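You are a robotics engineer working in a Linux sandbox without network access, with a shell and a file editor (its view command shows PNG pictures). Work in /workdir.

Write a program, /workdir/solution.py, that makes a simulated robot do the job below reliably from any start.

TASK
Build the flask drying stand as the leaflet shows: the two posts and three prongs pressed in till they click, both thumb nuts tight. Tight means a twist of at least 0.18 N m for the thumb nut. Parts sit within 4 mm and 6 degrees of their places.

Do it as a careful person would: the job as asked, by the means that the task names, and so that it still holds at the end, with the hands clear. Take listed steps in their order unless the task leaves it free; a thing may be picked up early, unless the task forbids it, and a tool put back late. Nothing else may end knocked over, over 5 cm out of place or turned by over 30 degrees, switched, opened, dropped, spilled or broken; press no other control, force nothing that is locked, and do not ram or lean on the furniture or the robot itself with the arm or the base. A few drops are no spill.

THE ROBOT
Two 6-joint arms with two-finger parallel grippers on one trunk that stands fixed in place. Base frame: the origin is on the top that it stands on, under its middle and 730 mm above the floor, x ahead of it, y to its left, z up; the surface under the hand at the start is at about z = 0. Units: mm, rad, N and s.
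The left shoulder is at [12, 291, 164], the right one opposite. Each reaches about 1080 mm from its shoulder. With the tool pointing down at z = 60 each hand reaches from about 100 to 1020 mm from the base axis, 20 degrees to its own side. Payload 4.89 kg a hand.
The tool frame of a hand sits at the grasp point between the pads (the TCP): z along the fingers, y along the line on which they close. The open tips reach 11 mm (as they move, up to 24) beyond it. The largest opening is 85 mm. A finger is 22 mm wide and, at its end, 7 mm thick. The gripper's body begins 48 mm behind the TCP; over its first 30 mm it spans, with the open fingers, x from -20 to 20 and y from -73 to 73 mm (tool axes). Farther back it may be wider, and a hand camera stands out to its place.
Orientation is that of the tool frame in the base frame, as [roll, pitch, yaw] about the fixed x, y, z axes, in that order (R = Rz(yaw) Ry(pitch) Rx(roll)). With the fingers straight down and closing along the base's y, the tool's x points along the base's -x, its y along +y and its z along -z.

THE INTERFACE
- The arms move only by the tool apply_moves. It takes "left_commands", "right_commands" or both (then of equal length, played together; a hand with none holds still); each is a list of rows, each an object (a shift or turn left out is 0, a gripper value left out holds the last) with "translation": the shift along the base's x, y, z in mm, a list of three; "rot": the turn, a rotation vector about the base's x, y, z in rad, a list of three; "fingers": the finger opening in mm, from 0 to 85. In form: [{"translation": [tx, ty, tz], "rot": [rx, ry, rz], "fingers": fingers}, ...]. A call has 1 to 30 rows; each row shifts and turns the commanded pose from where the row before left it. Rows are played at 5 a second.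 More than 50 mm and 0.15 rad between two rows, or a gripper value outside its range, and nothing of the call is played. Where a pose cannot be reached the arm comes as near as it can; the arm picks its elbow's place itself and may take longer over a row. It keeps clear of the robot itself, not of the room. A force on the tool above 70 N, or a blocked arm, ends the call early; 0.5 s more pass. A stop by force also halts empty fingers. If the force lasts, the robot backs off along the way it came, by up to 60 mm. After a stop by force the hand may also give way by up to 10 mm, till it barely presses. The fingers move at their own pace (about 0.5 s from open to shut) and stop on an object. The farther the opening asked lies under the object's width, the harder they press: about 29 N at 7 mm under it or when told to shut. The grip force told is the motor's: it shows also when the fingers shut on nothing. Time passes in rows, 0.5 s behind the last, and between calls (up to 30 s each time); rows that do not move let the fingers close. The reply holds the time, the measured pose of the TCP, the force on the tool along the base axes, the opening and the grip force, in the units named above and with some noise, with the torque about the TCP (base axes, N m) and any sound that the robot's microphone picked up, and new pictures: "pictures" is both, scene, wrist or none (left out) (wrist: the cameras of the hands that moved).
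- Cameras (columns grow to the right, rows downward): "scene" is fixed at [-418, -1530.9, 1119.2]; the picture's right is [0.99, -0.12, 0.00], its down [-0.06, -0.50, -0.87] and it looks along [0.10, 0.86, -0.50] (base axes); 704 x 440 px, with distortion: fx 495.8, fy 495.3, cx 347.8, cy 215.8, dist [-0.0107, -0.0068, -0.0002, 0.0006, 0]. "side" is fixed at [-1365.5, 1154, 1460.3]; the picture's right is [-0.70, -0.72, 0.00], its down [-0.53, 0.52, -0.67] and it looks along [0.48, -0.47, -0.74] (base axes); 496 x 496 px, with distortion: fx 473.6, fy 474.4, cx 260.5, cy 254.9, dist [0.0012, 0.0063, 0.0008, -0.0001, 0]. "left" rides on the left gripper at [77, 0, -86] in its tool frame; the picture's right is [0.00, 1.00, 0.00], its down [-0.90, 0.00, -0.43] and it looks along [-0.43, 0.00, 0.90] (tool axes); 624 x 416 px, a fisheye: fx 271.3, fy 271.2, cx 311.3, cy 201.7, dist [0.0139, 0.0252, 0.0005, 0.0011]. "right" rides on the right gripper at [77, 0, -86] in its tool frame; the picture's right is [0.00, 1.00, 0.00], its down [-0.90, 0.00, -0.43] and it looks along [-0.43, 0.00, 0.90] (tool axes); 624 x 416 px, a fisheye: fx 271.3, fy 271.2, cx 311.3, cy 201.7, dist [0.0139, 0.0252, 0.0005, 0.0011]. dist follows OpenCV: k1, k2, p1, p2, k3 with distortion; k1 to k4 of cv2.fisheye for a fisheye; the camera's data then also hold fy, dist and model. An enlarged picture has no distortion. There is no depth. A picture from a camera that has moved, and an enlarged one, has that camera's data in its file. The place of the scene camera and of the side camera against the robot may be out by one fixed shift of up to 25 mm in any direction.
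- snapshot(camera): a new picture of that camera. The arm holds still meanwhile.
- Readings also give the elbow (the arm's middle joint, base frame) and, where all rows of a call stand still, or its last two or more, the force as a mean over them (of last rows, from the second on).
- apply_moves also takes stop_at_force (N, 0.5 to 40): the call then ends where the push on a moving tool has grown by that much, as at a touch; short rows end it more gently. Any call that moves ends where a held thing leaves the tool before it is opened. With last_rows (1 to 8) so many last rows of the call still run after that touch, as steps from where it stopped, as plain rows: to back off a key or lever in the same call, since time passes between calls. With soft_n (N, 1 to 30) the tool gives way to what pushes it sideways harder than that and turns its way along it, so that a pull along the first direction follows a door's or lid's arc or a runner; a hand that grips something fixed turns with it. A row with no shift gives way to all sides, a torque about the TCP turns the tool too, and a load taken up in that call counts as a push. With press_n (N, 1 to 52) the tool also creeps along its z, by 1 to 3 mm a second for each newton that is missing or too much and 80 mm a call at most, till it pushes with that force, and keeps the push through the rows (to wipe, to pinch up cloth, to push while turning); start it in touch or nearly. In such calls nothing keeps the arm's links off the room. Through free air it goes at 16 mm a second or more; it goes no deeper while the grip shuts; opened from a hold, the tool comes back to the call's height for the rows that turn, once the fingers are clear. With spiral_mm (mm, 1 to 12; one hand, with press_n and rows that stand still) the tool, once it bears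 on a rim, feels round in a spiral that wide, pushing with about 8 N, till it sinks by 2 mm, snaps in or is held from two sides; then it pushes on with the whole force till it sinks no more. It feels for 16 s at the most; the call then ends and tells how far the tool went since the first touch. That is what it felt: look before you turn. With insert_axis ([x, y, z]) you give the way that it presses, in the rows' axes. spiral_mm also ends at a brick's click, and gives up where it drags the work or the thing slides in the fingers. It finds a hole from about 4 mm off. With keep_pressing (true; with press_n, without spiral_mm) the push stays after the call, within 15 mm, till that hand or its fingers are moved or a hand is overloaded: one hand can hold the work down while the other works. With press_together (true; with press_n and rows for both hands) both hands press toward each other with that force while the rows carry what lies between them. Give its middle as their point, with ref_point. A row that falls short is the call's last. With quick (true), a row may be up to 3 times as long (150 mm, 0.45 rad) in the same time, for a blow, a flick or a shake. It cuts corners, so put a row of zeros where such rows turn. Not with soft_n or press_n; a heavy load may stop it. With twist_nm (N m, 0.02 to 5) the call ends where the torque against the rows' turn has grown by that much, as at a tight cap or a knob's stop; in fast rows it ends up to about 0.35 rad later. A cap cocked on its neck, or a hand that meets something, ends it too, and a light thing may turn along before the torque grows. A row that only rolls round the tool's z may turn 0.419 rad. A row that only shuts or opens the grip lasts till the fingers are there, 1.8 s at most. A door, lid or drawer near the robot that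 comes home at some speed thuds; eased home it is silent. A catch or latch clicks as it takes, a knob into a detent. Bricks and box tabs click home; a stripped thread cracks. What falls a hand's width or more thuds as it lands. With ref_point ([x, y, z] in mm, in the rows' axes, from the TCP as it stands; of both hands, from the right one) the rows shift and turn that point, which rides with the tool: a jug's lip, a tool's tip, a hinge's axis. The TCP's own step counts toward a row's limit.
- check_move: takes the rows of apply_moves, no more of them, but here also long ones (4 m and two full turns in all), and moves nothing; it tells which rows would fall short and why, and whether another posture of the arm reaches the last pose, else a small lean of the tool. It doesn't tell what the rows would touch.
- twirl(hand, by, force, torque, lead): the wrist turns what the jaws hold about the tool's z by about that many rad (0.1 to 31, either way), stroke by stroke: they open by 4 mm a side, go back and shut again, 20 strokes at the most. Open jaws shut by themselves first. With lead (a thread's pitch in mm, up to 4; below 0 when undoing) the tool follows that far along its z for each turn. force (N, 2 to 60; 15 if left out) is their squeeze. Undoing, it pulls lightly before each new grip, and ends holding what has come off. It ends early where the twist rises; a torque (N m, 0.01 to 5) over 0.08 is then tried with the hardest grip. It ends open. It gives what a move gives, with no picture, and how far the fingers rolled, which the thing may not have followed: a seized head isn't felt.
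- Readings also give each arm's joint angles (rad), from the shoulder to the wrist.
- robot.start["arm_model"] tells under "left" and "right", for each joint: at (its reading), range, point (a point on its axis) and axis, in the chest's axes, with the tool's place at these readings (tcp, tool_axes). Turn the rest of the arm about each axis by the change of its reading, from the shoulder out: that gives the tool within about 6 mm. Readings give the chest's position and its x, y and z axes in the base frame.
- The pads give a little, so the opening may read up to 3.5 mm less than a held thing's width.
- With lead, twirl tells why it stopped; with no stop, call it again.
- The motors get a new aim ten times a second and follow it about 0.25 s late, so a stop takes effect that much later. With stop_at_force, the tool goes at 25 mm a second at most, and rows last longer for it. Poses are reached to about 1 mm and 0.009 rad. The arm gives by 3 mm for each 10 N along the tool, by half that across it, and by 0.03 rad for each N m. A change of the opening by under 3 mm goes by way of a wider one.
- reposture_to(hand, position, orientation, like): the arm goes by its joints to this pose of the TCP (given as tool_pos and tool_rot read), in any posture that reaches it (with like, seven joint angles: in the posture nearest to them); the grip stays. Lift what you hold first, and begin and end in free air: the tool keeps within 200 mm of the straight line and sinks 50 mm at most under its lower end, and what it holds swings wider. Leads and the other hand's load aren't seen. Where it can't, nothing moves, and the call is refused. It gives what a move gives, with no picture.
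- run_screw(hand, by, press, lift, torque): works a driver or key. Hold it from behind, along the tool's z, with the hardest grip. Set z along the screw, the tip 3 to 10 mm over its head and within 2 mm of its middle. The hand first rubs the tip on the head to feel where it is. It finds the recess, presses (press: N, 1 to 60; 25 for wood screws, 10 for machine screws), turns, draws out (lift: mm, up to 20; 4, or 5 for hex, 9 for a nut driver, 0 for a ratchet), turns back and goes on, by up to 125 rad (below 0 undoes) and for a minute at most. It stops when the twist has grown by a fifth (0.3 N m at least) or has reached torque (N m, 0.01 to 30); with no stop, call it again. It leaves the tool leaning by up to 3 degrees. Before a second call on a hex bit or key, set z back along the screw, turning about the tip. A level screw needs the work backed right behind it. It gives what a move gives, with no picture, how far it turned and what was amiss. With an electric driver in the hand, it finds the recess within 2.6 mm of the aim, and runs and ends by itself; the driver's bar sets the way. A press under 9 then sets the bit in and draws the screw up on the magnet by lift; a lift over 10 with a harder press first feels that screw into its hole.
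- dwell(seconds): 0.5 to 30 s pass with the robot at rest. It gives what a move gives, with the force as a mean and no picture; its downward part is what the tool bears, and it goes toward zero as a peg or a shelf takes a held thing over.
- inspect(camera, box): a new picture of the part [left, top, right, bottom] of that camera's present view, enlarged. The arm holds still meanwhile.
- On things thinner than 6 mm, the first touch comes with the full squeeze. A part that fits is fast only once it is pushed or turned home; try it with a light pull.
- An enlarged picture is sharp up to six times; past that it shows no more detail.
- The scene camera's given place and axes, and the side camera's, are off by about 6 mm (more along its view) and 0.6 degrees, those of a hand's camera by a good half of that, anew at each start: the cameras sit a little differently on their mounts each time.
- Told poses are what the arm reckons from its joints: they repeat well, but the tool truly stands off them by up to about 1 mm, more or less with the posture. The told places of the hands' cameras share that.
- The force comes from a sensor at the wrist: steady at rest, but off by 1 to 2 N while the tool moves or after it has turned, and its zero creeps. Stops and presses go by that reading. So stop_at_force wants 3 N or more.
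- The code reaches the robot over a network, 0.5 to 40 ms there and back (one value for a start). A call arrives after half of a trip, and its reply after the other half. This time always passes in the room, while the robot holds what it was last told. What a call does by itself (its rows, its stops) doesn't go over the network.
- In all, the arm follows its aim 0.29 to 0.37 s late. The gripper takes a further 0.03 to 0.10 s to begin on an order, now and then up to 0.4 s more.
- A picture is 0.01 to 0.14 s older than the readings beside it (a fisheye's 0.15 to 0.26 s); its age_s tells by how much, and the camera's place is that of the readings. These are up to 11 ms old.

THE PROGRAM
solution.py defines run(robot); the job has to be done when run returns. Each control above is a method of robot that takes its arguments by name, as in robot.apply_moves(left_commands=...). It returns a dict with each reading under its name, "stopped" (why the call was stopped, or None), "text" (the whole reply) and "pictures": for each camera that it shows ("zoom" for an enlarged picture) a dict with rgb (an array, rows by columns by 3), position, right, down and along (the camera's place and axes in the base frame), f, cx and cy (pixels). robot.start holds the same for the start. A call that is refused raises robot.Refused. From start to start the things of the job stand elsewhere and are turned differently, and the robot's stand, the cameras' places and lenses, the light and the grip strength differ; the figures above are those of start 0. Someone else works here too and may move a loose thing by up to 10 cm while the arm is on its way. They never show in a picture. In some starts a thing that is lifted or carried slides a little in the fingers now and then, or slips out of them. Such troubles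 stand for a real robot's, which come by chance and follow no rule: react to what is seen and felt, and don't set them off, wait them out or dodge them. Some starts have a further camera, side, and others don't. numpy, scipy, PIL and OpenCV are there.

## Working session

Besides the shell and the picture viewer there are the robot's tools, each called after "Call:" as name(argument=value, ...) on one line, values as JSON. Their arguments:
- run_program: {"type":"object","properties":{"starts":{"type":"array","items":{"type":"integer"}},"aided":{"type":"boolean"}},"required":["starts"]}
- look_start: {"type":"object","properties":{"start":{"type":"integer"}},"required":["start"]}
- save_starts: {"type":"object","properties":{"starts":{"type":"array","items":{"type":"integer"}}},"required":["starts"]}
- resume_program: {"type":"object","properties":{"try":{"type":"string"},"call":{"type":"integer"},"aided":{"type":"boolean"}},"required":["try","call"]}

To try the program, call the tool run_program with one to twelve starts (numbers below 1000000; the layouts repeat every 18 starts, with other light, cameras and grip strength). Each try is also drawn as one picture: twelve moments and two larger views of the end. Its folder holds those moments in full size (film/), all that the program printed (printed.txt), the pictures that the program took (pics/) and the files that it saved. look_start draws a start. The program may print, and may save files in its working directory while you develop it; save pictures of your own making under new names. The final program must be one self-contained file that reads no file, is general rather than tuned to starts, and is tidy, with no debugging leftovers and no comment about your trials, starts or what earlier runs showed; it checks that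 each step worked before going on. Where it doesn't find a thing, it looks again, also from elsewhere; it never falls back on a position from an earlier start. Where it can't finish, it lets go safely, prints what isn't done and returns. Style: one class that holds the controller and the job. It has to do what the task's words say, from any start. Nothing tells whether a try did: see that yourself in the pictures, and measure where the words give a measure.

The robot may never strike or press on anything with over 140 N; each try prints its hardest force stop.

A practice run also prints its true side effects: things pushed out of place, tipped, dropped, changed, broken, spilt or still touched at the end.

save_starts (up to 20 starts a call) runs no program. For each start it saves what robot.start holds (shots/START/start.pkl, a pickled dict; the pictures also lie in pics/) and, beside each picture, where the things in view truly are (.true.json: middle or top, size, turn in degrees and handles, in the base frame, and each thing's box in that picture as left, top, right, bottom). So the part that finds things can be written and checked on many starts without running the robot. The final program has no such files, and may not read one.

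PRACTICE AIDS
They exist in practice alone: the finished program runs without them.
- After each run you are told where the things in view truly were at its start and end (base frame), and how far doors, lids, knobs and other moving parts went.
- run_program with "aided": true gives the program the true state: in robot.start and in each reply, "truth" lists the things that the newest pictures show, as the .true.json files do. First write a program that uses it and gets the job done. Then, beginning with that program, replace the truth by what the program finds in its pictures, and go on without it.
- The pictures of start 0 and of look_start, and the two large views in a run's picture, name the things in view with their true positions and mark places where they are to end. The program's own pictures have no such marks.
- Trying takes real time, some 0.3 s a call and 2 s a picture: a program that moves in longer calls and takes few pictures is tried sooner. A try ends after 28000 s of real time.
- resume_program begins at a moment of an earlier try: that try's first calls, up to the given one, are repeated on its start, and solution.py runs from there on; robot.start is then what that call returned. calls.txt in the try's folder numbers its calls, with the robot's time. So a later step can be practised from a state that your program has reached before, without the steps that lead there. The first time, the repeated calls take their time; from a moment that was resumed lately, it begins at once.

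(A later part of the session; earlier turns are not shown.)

Call:
run_program(starts=[123,124,125,126,127,128,129,130,131,132,133,134])

```text
start 123: the program ran to its end; ended at 782 s after 457 calls; force stops 0; side effects: none; picture: runs/028_start123/film.png
truly, at the start (base frame, mm): drying stand base middle [251.0, 156.0, 26.0], turned 127.0 degrees; draining grid middle [205.0, 520.0, 5.0], turned -159.0 degrees; slotted shelf middle [380.0, 499.0, 5.0], turned 93.0 degrees; brush cup middle [464.0, 149.0, 35.0], turned -55.0 degrees; flask prong middle [445.0, -176.0, 70.0], turned -90.0 degrees; flask prong middle [445.0, -226.0, 70.0], turned -90.0 degrees; flask prong middle [446.0, -276.0, 70.0], turned -90.0 degrees; square post middle [444.0, -76.0, 78.0], turned -90.0 degrees; thumb nut middle [212.0, -201.0, 9.0], turned -39.0 degrees; square post middle [445.0, -126.0, 78.0], turned -90.0 degrees; thumb nut middle [348.0, -220.0, 9.0], turned 100.0 degrees; drying stand leaflet middle [635.0, 165.0, 133.0], turned -89.0 degrees; peg holder middle [445.0, -176.0, 9.0], turned -90.0 degrees; bud vase middle [680.0, -330.0, 75.0], turned -90.0 degrees
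truly, at the end (base frame, mm): drying stand base middle [250.0, 156.0, 26.0], turned 127.0 degrees; draining grid middle [296.0, 154.0, 29.0], turned 127.0 degrees; slotted shelf middle [215.0, 129.0, 154.0], turned -53.0 degrees; brush cup middle [220.0, 255.0, 59.0], turned -49.0 degrees; flask prong middle [336.0, 102.0, 91.0], turned -83.0 degrees; flask prong middle [297.0, 154.0, 91.0], turned -53.0 degrees; flask prong middle [258.0, 206.0, 91.0], turned 7.0 degrees; square post middle [274.0, 49.0, 97.0], turned -53.0 degrees; thumb nut middle [154.0, 209.0, 168.0], turned -134.0 degrees; square post middle [154.0, 209.0, 97.0], turned 127.0 degrees; thumb nut middle [274.0, 49.0, 168.0], turned 78.0 degrees; drying stand leaflet middle [635.0, 165.0, 133.0], turned -89.0 degrees
The stand is built.

start 124: the program ran to its end; ended at 770 s after 468 calls; force stops 0; side effects: none; picture: runs/028_start124/film.png
truly, at the start (base frame, mm): drying stand base middle [283.0, 16.0, 26.0], turned 18.0 degrees; draining grid middle [205.0, 238.0, 5.0], turned 144.0 degrees; slotted shelf middle [478.0, 291.0, 5.0], turned -115.0 degrees; brush cup middle [133.0, -149.0, 35.0], turned 8.0 degrees; flask prong middle [425.0, -358.0, 70.0], turned -84.0 degrees; flask prong middle [431.0, -408.0, 70.0], turned -84.0 degrees; flask prong middle [436.0, -458.0, 70.0], turned -84.0 degrees; square post middle [415.0, -259.0, 78.0], turned -84.0 degrees; thumb nut middle [433.0, -126.0, 9.0], turned 180.0 degrees; square post middle [420.0, -309.0, 78.0], turned -84.0 degrees; thumb nut middle [230.0, -162.0, 9.0], turned -5.0 degrees; bud vase middle [680.0, -530.0, 75.0], turned -90.0 degrees; peg holder middle [425.0, -358.0, 9.0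], turned -84.0 degrees; drying stand leaflet middle [611.0, -93.0, 133.0], turned -93.0 degrees; paper napkins middle [670.0, 410.0, 66.0], turned -78.0 degrees; napkin holder middle [670.0, 410.0, 47.0], turned -78.0 degrees
truly, at the end (base frame, mm): drying stand base middle [283.0, 17.0, 26.0], turned 17.0 degrees; draining grid middle [265.0, -25.0, 29.0], turned -163.0 degrees; slotted shelf middle [270.0, 61.0, 154.0], turned -163.0 degrees; brush cup middle [387.0, 11.0, 59.0], turned 25.0 degrees; flask prong middle [203.0, -45.0, 91.0], turned -73.0 degrees; flask prong middle [265.0, -26.0, 91.0], turned -73.0 degrees; flask prong middle [327.0, -7.0, 91.0], turned -14.0 degrees; square post middle [175.0, 31.0, 97.0], turned -165.0 degrees; thumb nut middle [366.0, 90.0, 168.0], turned 155.0 degrees; square post middle [366.0, 90.0, 97.0], turned 17.0 degrees; thumb nut middle [175.0, 31.0, 168.0], turned -35.0 degrees
The stand is built.

start 125: the program ran to its end; ended at 792 s after 471 calls; force stops 0; side effects: none; picture: runs/028_start125/film.png
truly, at the start (base frame, mm): drying stand base middle [306.0, 105.0, 26.0], turned 144.0 degrees; draining grid middle [269.0, 381.0, 5.0], turned 33.0 degrees; slotted shelf middle [530.0, 322.0, 5.0], turned 15.0 degrees; brush cup middle [304.0, -294.0, 35.0], turned -73.0 degrees; flask prong middle [452.0, -225.0, 70.0], turned -98.0 degrees; flask prong middle [445.0, -275.0, 70.0], turned -98.0 degrees; flask prong middle [438.0, -324.0, 70.0], turned -98.0 degrees; square post middle [465.0, -126.0, 78.0], turned -98.0 degrees; thumb nut middle [310.0, -83.0, 9.0], turned -94.0 degrees; square post middle [459.0, -176.0, 78.0], turned -98.0 degrees; thumb nut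 middle [281.0, -197.0, 9.0], turned 9.0 degrees; drying stand leaflet middle [634.0, 8.0, 133.0], turned -89.0 degrees; bud vase middle [680.0, -430.0, 75.0], turned -90.0 degrees; peg holder middle [452.0, -225.0, 9.0], turned -98.0 degrees; paper napkins middle [670.0, 510.0, 66.0], turned -78.0 degrees
truly, at the end (base frame, mm): drying stand base middle [305.0, 105.0, 26.0], turned 144.0 degrees; draining grid middle [351.0, 117.0, 29.0], turned -36.0 degrees; slotted shelf middle [280.0, 69.0, 154.0], turned -36.0 degrees; brush cup middle [249.0, 192.0, 59.0], turned 103.0 degrees; flask prong middle [403.0, 78.0, 91.0], turned -66.0 degrees; flask prong middle [351.0, 117.0, 91.0], turned -69.0 degrees; flask prong middle [299.0, 155.0, 91.0], turned 22.0 degrees; square post middle [359.0, 10.0, 97.0], turned -36.0 degrees; thumb nut middle [359.0, 10.0, 168.0], turned -135.0 degrees; square post middle [198.0, 128.0, 97.0], turned -36.0 degrees; thumb nut middle [198.0, 128.0, 168.0], turned -16.0 degrees
Setback: a move ended early: stopped in row 5 (left hand): the held thing left the tool; the commanded pose is now the measured one
The stand is built.

start 126: the program ran to its end; ended at 802 s after 491 calls; force stops 0; side effects: none; picture: runs/028_start126/film.png
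truly, at the start (base frame, mm): drying stand base middle [350.0, 52.0, 26.0], turned -82.0 degrees; draining grid middle [181.0, 263.0, 5.0], turned -87.0 degrees; slotted shelf middle [514.0, 389.0, 5.0], turned -123.0 degrees; brush cup middle [263.0, -163.0, 35.0], turned -110.0 degrees; flask prong middle [400.0, -283.0, 70.0], turned -77.0 degrees; flask prong middle [412.0, -332.0, 70.0], turned -77.0 degrees; flask prong middle [423.0, -381.0, 70.0], turned -77.0 degrees; square post middle [378.0, -186.0, 78.0], turned -77.0 degrees; thumb nut middle [289.0, -237.0, 9.0], turned -122.0 degrees; square post middle [389.0, -235.0, 78.0], turned -77.0 degrees; thumb nut middle [561.0, -334.0, 9.0], turned 146.0 degrees; drying stand leaflet middle [625.0, -36.0, 133.0], turned -90.0 degrees; bud vase middle [680.0, -430.0, 75.0], turned -90.0 degrees; peg holder middle [400.0, -283.0, 9.0], turned -77.0 degrees
truly, at the end (base frame, mm): drying stand base middle [350.0, 52.0, 26.0], turned -82.0 degrees; draining grid middle [311.0, 78.0, 29.0], turned -82.0 degrees; slotted shelf middle [394.0, 57.0, 154.0], turned -83.0 degrees; brush cup middle [327.0, -49.0, 59.0], turned -101.0 degrees; flask prong middle [302.0, 141.0, 91.0], turned 7.0 degrees; flask prong middle [310.0, 77.0, 91.0], turned 97.0 degrees; flask prong middle [319.0, 13.0, 91.0], turned -53.0 degrees; square post middle [381.0, 157.0, 97.0], turned -82.0 degrees; thumb nut middle [381.0, 157.0, 168.0], turned -126.0 degrees; square post middle [408.0, -41.0, 97.0], turned -82.0 degrees; thumb nut middle [408.0, -41.0, 168.0], turned 83.0 degrees
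Setback: a move ended early: stopped in row 4 (right hand): the held thing left the tool; the commanded pose is now the measured one
The stand is built.

start 127: the program ran to its end; ended at 770 s after 480 calls; force stops 0; side effects: none; picture: runs/028_start127/film.png
truly, at the start (base frame, mm): drying stand base middle [353.0, 95.0, 26.0], turned -95.0 degrees; draining grid middle [132.0, 229.0, 5.0], turned -97.0 degrees; slotted shelf middle [419.0, 437.0, 5.0], turned 49.0 degrees; brush cup middle [356.0, -412.0, 35.0], turned 150.0 degrees; flask prong middle [447.0, -221.0, 70.0], turned -76.0 degrees; flask prong middle [460.0, -270.0, 70.0], turned -76.0 degrees; flask prong middle [472.0, -318.0, 70.0], turned -76.0 degrees; square post middle [423.0, -124.0, 78.0], turned -76.0 degrees; thumb nut middle [165.0, -242.0, 9.0], turned 44.0 degrees; square post middle [435.0, -173.0, 78.0], turned -76.0 degrees; thumb nut middle [243.0, -107.0, 9.0], turned -88.0 degrees; drying stand leaflet middle [637.0, -6.0, 133.0], turned -89.0 degrees; bud vase middle [680.0, -430.0, 75.0], turned -90.0 degrees; peg holder middle [447.0, -221.0, 9.0], turned -76.0 degrees; paper napkins middle [670.0, 510.0, 66.0], turned -78.0 degrees; napkin holder middle [670.0, 510.0, 47.0], turned -78.0 degrees
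truly, at the end (base frame, mm): drying stand base middle [354.0, 95.0, 26.0], turned -95.0 degrees; draining grid middle [321.0, 128.0, 29.0], turned -95.0 degrees; slotted shelf middle [399.0, 92.0, 154.0], turned -94.0 degrees; brush cup middle [309.0, 1.0, 59.0], turned 173.0 degrees; flask prong middle [326.0, 192.0, 91.0], turned -6.0 degrees; flask prong middle [320.0, 128.0, 91.0], turned 84.0 degrees; flask prong middle [315.0, 63.0, 91.0], turned -36.0 degrees; square post middle [407.0, 191.0, 97.0], turned -96.0 degrees; thumb nut middle [407.0, 191.0, 168.0], turned 134.0 degrees; square post middle [390.0, -9.0, 97.0], turned -95.0 degrees; thumb nut middle [390.0, -9.0, 168.0], turned -107.0 degrees
The stand is built.

start 128: the program ran to its end; ended at 924 s after 541 calls; force stops 0; side effects: none; picture: runs/028_start128/film.png
truly, at the start (base frame, mm): drying stand base middle [279.0, -29.0, 26.0], turned -68.0 degrees; draining grid middle [103.0, 235.0, 5.0], turned 98.0 degrees; slotted shelf middle [366.0, 257.0, 5.0], turned -103.0 degrees; brush cup middle [63.0, -189.0, 35.0], turned 87.0 degrees; flask prong middle [257.0, -352.0, 70.0], turned -97.0 degrees; flask prong middle [250.0, -402.0, 70.0], turned -97.0 degrees; flask prong middle [244.0, -451.0, 70.0], turned -97.0 degrees; square post middle [269.0, -253.0, 78.0], turned -97.0 degrees; thumb nut middle [85.0, 31.0, 9.0], turned -146.0 degrees; square post middle [263.0, -303.0, 78.0], turned -97.0 degrees; thumb nut middle [410.0, -270.0, 9.0], turned -18.0 degrees; drying stand leaflet middle [550.0, -32.0, 133.0], turned -91.0 degrees; bud vase middle [580.0, -530.0, 75.0], turned -90.0 degrees; peg holder middle [257.0, -352.0, 9.0], turned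 -97.0 degrees
truly, at the end (base frame, mm): drying stand base middle [280.0, -29.0, 26.0], turned -69.0 degrees; draining grid middle [235.0, -14.0, 29.0], turned 111.0 degrees; slotted shelf middle [321.0, -13.0, 154.0], turned -69.0 degrees; brush cup middle [282.0, -133.0, 59.0], turned 79.0 degrees; flask prong middle [212.0, 46.0, 91.0], turned 21.0 degrees; flask prong middle [235.0, -14.0, 91.0], turned -39.0 degrees; flask prong middle [259.0, -75.0, 91.0], turned -69.0 degrees; square post middle [285.0, 80.0, 97.0], turned -69.0 degrees; thumb nut middle [358.0, -106.0, 168.0], turned 46.0 degrees; square post middle [358.0, -106.0, 97.0], turned -70.0 degrees; thumb nut middle [285.0, 80.0, 168.0], turned 4.0 degrees
The stand is built.

start 129: the program ran to its end; ended at 776 s after 452 calls; force stops 0; side effects: none; picture: runs/028_start129/film.png
truly, at the start (base frame, mm): drying stand base middle [169.0, 81.0, 26.0], turned -96.0 degrees; draining grid middle [254.0, 349.0, 5.0], turned 14.0 degrees; slotted shelf middle [352.0, 119.0, 5.0], turned 68.0 degrees; brush cup middle [435.0, -50.0, 35.0], turned 14.0 degrees; flask prong middle [472.0, -255.0, 70.0], turned -93.0 degrees; flask prong middle [469.0, -305.0, 70.0], turned -93.0 degrees; flask prong middle [466.0, -355.0, 70.0], turned -93.0 degrees; square post middle [477.0, -155.0, 78.0], turned -93.0 degrees; thumb nut middle [484.0, 135.0, 9.0], turned -121.0 degrees; square post middle [475.0, -205.0, 78.0], turned -93.0 degrees; thumb nut middle [263.0, -186.0, 9.0], turned -94.0 degrees; bud vase middle [680.0, -430.0, 75.0], turned -90.0 degrees; drying stand leaflet middle [644.0, 79.0, 133.0], turned -91.0 degrees; peg holder middle [472.0,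 -255.0, 9.0], turned -93.0 degrees
truly, at the end (base frame, mm): drying stand base middle [169.0, 80.0, 26.0], turned -96.0 degrees; draining grid middle [136.0, 114.0, 29.0], turned 84.0 degrees; slotted shelf middle [213.0, 75.0, 154.0], turned 83.0 degrees; brush cup middle [123.0, -12.0, 59.0], turned 35.0 degrees; flask prong middle [143.0, 179.0, 91.0], turned 53.0 degrees; flask prong middle [136.0, 114.0, 91.0], turned 53.0 degrees; flask prong middle [129.0, 49.0, 91.0], turned -35.0 degrees; square post middle [224.0, 175.0, 97.0], turned -98.0 degrees; thumb nut middle [224.0, 175.0, 168.0], turned -138.0 degrees; square post middle [203.0, -24.0, 97.0], turned -96.0 degrees; thumb nut middle [203.0, -24.0, 168.0], turned -143.0 degrees
The stand is built.

start 130: the program ran to its end; ended at 844 s after 492 calls; force stops 0; side effects: none; picture: runs/028_start130/film.png
truly, at the start (base frame, mm): drying stand base middle [229.0, 46.0, 26.0], turned 76.0 degrees; draining grid middle [143.0, 299.0, 5.0], turned 165.0 degrees; slotted shelf middle [446.0, 429.0, 5.0], turned 30.0 degrees; brush cup middle [161.0, -304.0, 35.0], turned -153.0 degrees; flask prong middle [432.0, -266.0, 70.0], turned -75.0 degrees; flask prong middle [445.0, -314.0, 70.0], turned -75.0 degrees; flask prong middle [458.0, -362.0, 70.0], turned -75.0 degrees; square post middle [405.0, -169.0, 78.0], turned -75.0 degrees; thumb nut middle [357.0, -479.0, 9.0], turned 1.0 degrees; square post middle [418.0, -217.0, 78.0], turned -75.0 degrees; thumb nut middle [399.0, -58.0, 9.0], turned -161.0 degrees; drying stand leaflet middle [623.0, 79.0, 133.0], turned -86.0 degrees; bud vase middle [680.0, -430.0, 75.0], turned -90.0 degrees; peg holder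 middle [432.0, -266.0, 9.0], turned -75.0 degrees
truly, at the end (base frame, mm): drying stand base middle [228.0, 46.0, 26.0], turned 76.0 degrees; draining grid middle [256.0, 8.0, 29.0], turned 76.0 degrees; slotted shelf middle [184.0, 56.0, 154.0], turned -104.0 degrees; brush cup middle [286.0, 131.0, 59.0], turned -18.0 degrees; flask prong middle [240.0, -55.0, 91.0], turned -44.0 degrees; flask prong middle [255.0, 8.0, 91.0], turned -14.0 degrees; flask prong middle [271.0, 71.0, 91.0], turned -14.0 degrees; square post middle [160.0, -40.0, 97.0], turned -104.0 degrees; thumb nut middle [208.0, 154.0, 168.0], turned 102.0 degrees; square post middle [208.0, 154.0, 97.0], turned 76.0 degrees; thumb nut middle [160.0, -40.0, 168.0], turned 142.0 degrees
The stand is built.

start 131: the program ran to its end; ended at 833 s after 507 calls; force stops 0; side effects: none; picture: runs/028_start131/film.png
truly, at the start (base frame, mm): drying stand base middle [265.0, 63.0, 26.0], turned -71.0 degrees; draining grid middle [74.0, 247.0, 5.0], turned -103.0 degrees; slotted shelf middle [334.0, 449.0, 5.0], turned 143.0 degrees; brush cup middle [448.0, -329.0, 35.0], turned 97.0 degrees; flask prong middle [323.0, -235.0, 70.0], turned -91.0 degrees; flask prong middle [323.0, -285.0, 70.0], turned -91.0 degrees; flask prong middle [322.0, -335.0, 70.0], turned -91.0 degrees; square post middle [324.0, -135.0, 78.0], turned -91.0 degrees; square post middle [324.0, -185.0, 78.0], turned -91.0 degrees; thumb nut middle [106.0, -70.0, 9.0], turned -77.0 degrees; paper napkins middle [570.0, 510.0, 66.0], turned -78.0 degrees; bud vase middle [580.0, -430.0, 75.0], turned -90.0 degrees; napkin holder middle [570.0, 510.0, 47.0], turned -78.0 degrees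; peg holder middle [323.0, -235.0, 9.0], turned -91.0 degrees; drying stand leaflet middle [503.0, 97.0, 133.0], turned -90.0 degrees
truly, at the end (base frame, mm): drying stand base middle [265.0, 63.0, 26.0], turned -72.0 degrees; draining grid middle [221.0, 80.0, 29.0], turned -72.0 degrees; slotted shelf middle [308.0, 77.0, 154.0], turned 109.0 degrees; brush cup middle [262.0, -41.0, 59.0], turned 90.0 degrees; flask prong middle [201.0, 141.0, 91.0], turned -74.0 degrees; flask prong middle [222.0, 80.0, 91.0], turned -165.0 degrees; flask prong middle [242.0, 18.0, 91.0], turned -72.0 degrees; square post middle [276.0, 172.0, 97.0], turned -73.0 degrees; thumb nut middle [276.0, 172.0, 168.0], turned -7.0 degrees; square post middle [340.0, -18.0, 97.0], turned -72.0 degrees; thumb nut middle [340.0, -18.0, 168.0], turned -64.0 degrees
Setback: a move ended early: stopped in row 4 (right hand): the held thing left the tool; the commanded pose is now the measured one
The stand is built.

start 132: the program ran to its end; ended at 833 s after 484 calls; force stops 0; side effects: none; picture: runs/028_start132/film.png
truly, at the start (base frame, mm): drying stand base middle [255.0, 13.0, 26.0], turned -27.0 degrees; draining grid middle [168.0, 277.0, 5.0], turned -76.0 degrees; slotted shelf middle [483.0, 280.0, 5.0], turned 3.0 degrees; brush cup middle [328.0, -346.0, 35.0], turned 63.0 degrees; flask prong middle [466.0, -221.0, 70.0], turned -95.0 degrees; flask prong middle [461.0, -271.0, 70.0], turned -95.0 degrees; flask prong middle [456.0, -321.0, 70.0], turned -95.0 degrees; square post middle [475.0, -122.0, 78.0], turned -95.0 degrees; thumb nut middle [228.0, -173.0, 9.0], turned 96.0 degrees; square post middle [471.0, -171.0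, 78.0], turned -95.0 degrees; thumb nut middle [151.0, -166.0, 9.0], turned -33.0 degrees; drying stand leaflet middle [635.0, -108.0, 133.0], turned -93.0 degrees; peg holder middle [466.0, -221.0, 9.0], turned -95.0 degrees; bud vase middle [680.0, -480.0, 75.0], turned -90.0 degrees
truly, at the end (base frame, mm): drying stand base middle [256.0, 13.0, 26.0], turned -28.0 degrees; draining grid middle [213.0, -4.0, 29.0], turned -28.0 degrees; slotted shelf middle [277.0, 54.0, 154.0], turned -28.0 degrees; brush cup middle [326.0, -64.0, 59.0], turned 66.0 degrees; flask prong middle [155.0, 26.0, 91.0], turned -118.0 degrees; flask prong middle [213.0, -5.0, 91.0], turned -148.0 degrees; flask prong middle [270.0, -35.0, 91.0], turned -58.0 degrees; square post middle [188.0, 100.0, 97.0], turned -29.0 degrees; thumb nut middle [188.0, 100.0, 168.0], turned 94.0 degrees; square post middle [366.0, 7.0, 97.0], turned -28.0 degrees; thumb nut middle [366.0, 7.0, 168.0], turned -39.0 degrees
The stand is built.

start 133: the program ran to its end; ended at 756 s after 446 calls; force stops 0; side effects: none; picture: runs/028_start133/film.png
truly, at the start (base frame, mm): drying stand base middle [364.0, 174.0, 26.0], turned 90.0 degrees; draining grid middle [58.0, 180.0, 5.0], turned -51.0 degrees; slotted shelf middle [376.0, 498.0, 5.0], turned 125.0 degrees; brush cup middle [199.0, 59.0, 35.0], turned -67.0 degrees; flask prong middle [290.0, -100.0, 70.0], turned -84.0 degrees; flask prong middle [295.0, -149.0, 70.0], turned -84.0 degrees; flask prong middle [300.0, -199.0, 70.0], turned -84.0 degrees; square post middle [281.0, 0.0, 78.0], turned -84.0 degrees; thumb nut middle [222.0, -337.0, 9.0], turned 52.0 degrees; square post middle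 [285.0, -50.0, 78.0], turned -84.0 degrees; thumb nut middle [209.0, -14.0, 9.0], turned -79.0 degrees; drying stand leaflet middle [581.0, 117.0, 133.0], turned -87.0 degrees; paper napkins middle [620.0, 560.0, 66.0], turned -78.0 degrees; bud vase middle [630.0, -380.0, 75.0], turned -90.0 degrees; napkin holder middle [620.0, 560.0, 47.0], turned -78.0 degrees; peg holder middle [290.0, -100.0, 9.0], turned -84.0 degrees
truly, at the end (base frame, mm): drying stand base middle [363.0, 173.0, 26.0], turned 90.0 degrees; draining grid middle [399.0, 144.0, 29.0], turned -90.0 degrees; slotted shelf middle [318.0, 173.0, 154.0], turned 89.0 degrees; brush cup middle [400.0, 270.0, 59.0], turned -72.0 degrees; flask prong middle [399.0, 78.0, 91.0], turned -60.0 degrees; flask prong middle [399.0, 143.0, 91.0], turned -61.0 degrees; flask prong middle [399.0, 208.0, 91.0], turned -1.0 degrees; square post middle [318.0, 74.0, 97.0], turned -90.0 degrees; thumb nut middle [319.0, 274.0, 168.0], turned -132.0 degrees; square post middle [319.0, 274.0, 97.0], turned -91.0 degrees; thumb nut middle [318.0, 74.0, 168.0], turned -115.0 degrees
The stand is built.

start 134: the program ran to its end; ended at 890 s after 540 calls; force stops 0; side effects: none; picture: runs/028_start134/film.png
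truly, at the start (base frame, mm): drying stand base middle [264.0, 65.0, 26.0], turned 37.0 degrees; draining grid middle [171.0, 284.0, 5.0], turned -156.0 degrees; slotted shelf middle [453.0, 346.0, 5.0], turned -72.0 degrees; brush cup middle [480.0, 6.0, 35.0], turned -168.0 degrees; flask prong middle [458.0, -244.0, 70.0], turned -74.0 degrees; flask prong middle [472.0, -292.0, 70.0], turned -74.0 degrees; flask prong middle [485.0, -340.0, 70.0], turned -74.0 degrees; square post middle [430.0, -148.0, 78.0], turned -74.0 degrees; thumb nut middle [482.0, 96.0, 9.0], turned -79.0 degrees; square post middle [444.0, -196.0, 78.0], turned -74.0 degrees; thumb nut middle [308.0, -288.0, 9.0], turned -43.0 degrees; drying stand leaflet middle [644.0, 69.0, 133.0], turned -94.0 degrees; bud vase middle [680.0, -430.0, 75.0], turned -90.0 degrees; peg holder middle [458.0, -244.0, 9.0], turned -74.0 degrees
truly, at the end (base frame, mm): drying stand base middle [260.0, 65.0, 26.0], turned 35.0 degrees; draining grid middle [256.0, 19.0, 29.0], turned -145.0 degrees; slotted shelf middle [234.0, 103.0, 154.0], turned -145.0 degrees; brush cup middle [360.0, 91.0, 59.0], turned -165.0 degrees; flask prong middle [203.0, -19.0, 91.0], turned -85.0 degrees; flask prong middle [256.0, 19.0, 91.0], turned -55.0 degrees; flask prong middle [309.0, 56.0, 91.0], turned 5.0 degrees; square post middle [153.0, 44.0, 97.0], turned 34.0 degrees; thumb nut middle [316.0, 160.0, 168.0], turned -105.0 degrees; square post middle [316.0, 160.0, 97.0], turned 34.0 degrees; thumb nut middle [153.0, 44.0, 168.0], turned -130.0 degrees
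Setback: a move ended early: stopped in row 7 (left hand): the held thing left the tool; the commanded pose is now the measured one
Setback: the shelf does not show on its seat
The stand is built.
```

```bash
cd /workdir; cmp solution.py runs/028_start123/solution.py && echo same; ls runs/028_start134; cat > /tmp/chk.py <<'EOF'
import numpy as np
# base(x,y,yaw), grid(x,y,z,yaw), shelf, cup, prongs, posts, nuts
D={
123:((250,156,127),(296,154,29,127),(215,129,154,-53),(220,255,59),[(336,102,91),(297,154,91),(258,206,91)],[(274,49,97,-53),(154,209,97,127)],[(154,209,168),(274,49,168)]),
124:((283,17,17),(265,-25,29,-163),(270,61,154,-163),(387,11,59),[(203,-45,91),(265,-26,91),(327,-7,91)],[(175,31,97,-165),(366,90,97,17)],[(366,90,168),(175,31,168)]),
125:((305,105,144),(351,117,29,-36),(280,69,154,-36),(249,192,59),[(403,78,91),(351,117,91),(299,155,91)],[(359,10,97,-36),(198,128,97,-36)],[(359,10,168),(198,128,168)]),
126:((350,52,-82),(311,78,29,-82),(394,57,154,-83),(327,-49,59),[(302,141,91),(310,77,91),(319,13,91)],[(381,157,97,-82),(408,-41,97,-82)],[(381,157,168),(408,-41,168)]),
127:((354,95,-95),(321,128,29,-95),(399,92,154,-94),(309,1,59),[(326,192,91),(320,128,91),(315,63,91)],[(407,191,97,-96),(390,-9,97,-95)],[(407,191,168),(390,-9,168)]),
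128:((280,-29,-69),(235,-14,29,111),(321,-13,154,-69),(282,-133,59),[(212,46,91),(235,-14,91),(259,-75,91)],[(285,80,97,-69),(358,-106,97,-70)],[(358,-106,168),(285,80,168)]),
129:((169,80,-96),(136,114,29,84),(213,75,154,83),(123,-12,59),[(143,179,91),(136,114,91),(129,49,91)],[(224,175,97,-98),(203,-24,97,-96)],[(224,175,168),(203,-24,168)]),
130:((228,46,76),(256,8,29,76),(184,56,154,-104),(286,131,59),[(240,-55,91),(255,8,91),(271,71,91)],[(160,-40,97,-104),(208,154,97,76)],[(208,154,168),(160,-40,168)]),
131:((265,63,-72),(221,80,29,-72),(308,77,154,109),(262,-41,59),[(201,141,91),(222,80,91),(242,18,91)],[(276,172,97,-73),(340,-18,97,-72)],[(276,172,168),(340,-18,168)]),
132:((256,13,-28),(213,-4,29,-28),(277,54,154,-28),(326,-64,59),[(155,26,91),(213,-5,91),(270,-35,91)],[(188,100,97,-29),(366,7,97,-28)],[(188,100,168),(366,7,168)]),
133:((363,173,90),(399,144,29,-90),(318,173,154,89),(400,270,59),[(399,78,91),(399,143,91),(399,208,91)],[(318,74,97,-90),(319,274,97,-91)],[(319,274,168),(318,74,168)]),
134:((260,65,35),(256,19,29,-145),(234,103,154,-145),(360,91,59),[(203,-19,91),(256,19,91),(309,56,91)],[(153,44,97,34),(316,160,97,34)],[(316,160,168),(153,44,168)])}
S=[[(-30,-36,29)],[(0,45,154)],[(97,-36,59)],[(-95,-36,91),(-30,-36,91),(35,-36,91)],[(-100,45,97),(100,45,97)],[(-100,45,168),(100,45,168)]]
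for k,(b,*parts) in D.items():
    a=np.radians(b[2]); R=np.array([[np.cos(a),-np.sin(a),0],[np.sin(a),np.cos(a),0],[0,0,1]]); e=[];y=[]
    for p,s in zip(parts,S):
        p=p if isinstance(p,list) else [p]
        for q in s:
            w=R@q+[b[0],b[1],0]; e.append(min(np.linalg.norm(w-np.array(x[:3])) for x in p))
        y+=[abs((x[3]-b[2]+45)%90-45) for x in p if len(x)>3]
    print(k,'worst %.1f mm, %d deg'%(max(e),max(y)))
EOF
python3 /tmp/chk.py; python3 - <<'EOF'
import cv2,glob,os,numpy as np
ims=[]
for d in sorted(glob.glob('/workdir/runs/028_*')):
    fs=sorted(glob.glob(d+'/pics/*.png'),key=lambda f:int(os.path.basename(f).split('_')[0]))
    f=[f for f in fs if 'zoom' not in f][-1]; im=cv2.imread(f)[:416,:624][20:380,92:532].copy(); cv2.putText(im,d[-3:],(5,22),0,0.8,(0,0,255),2); ims.append(im)
cv2.imwrite('/workdir/v/end.png',np.vstack([np.hstack(ims[i:i+4]) for i in range(0,12,4)]))
EOF
```

```text
same
calls.txt
film
film.png
pics
printed.txt
solution.py
123 worst 0.9 mm, 0 deg
124 worst 1.2 mm, 2 deg
125 worst 1.6 mm, 0 deg
126 worst 1.5 mm, 1 deg
127 worst 0.9 mm, 1 deg
128 worst 1.3 mm, 1 deg
129 worst 0.8 mm, 2 deg
130 worst 0.9 mm, 0 deg
131 worst 1.4 mm, 1 deg
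132 worst 1.3 mm, 1 deg
133 worst 1.4 mm, 1 deg
134 worst 1.2 mm, 1 deg
```

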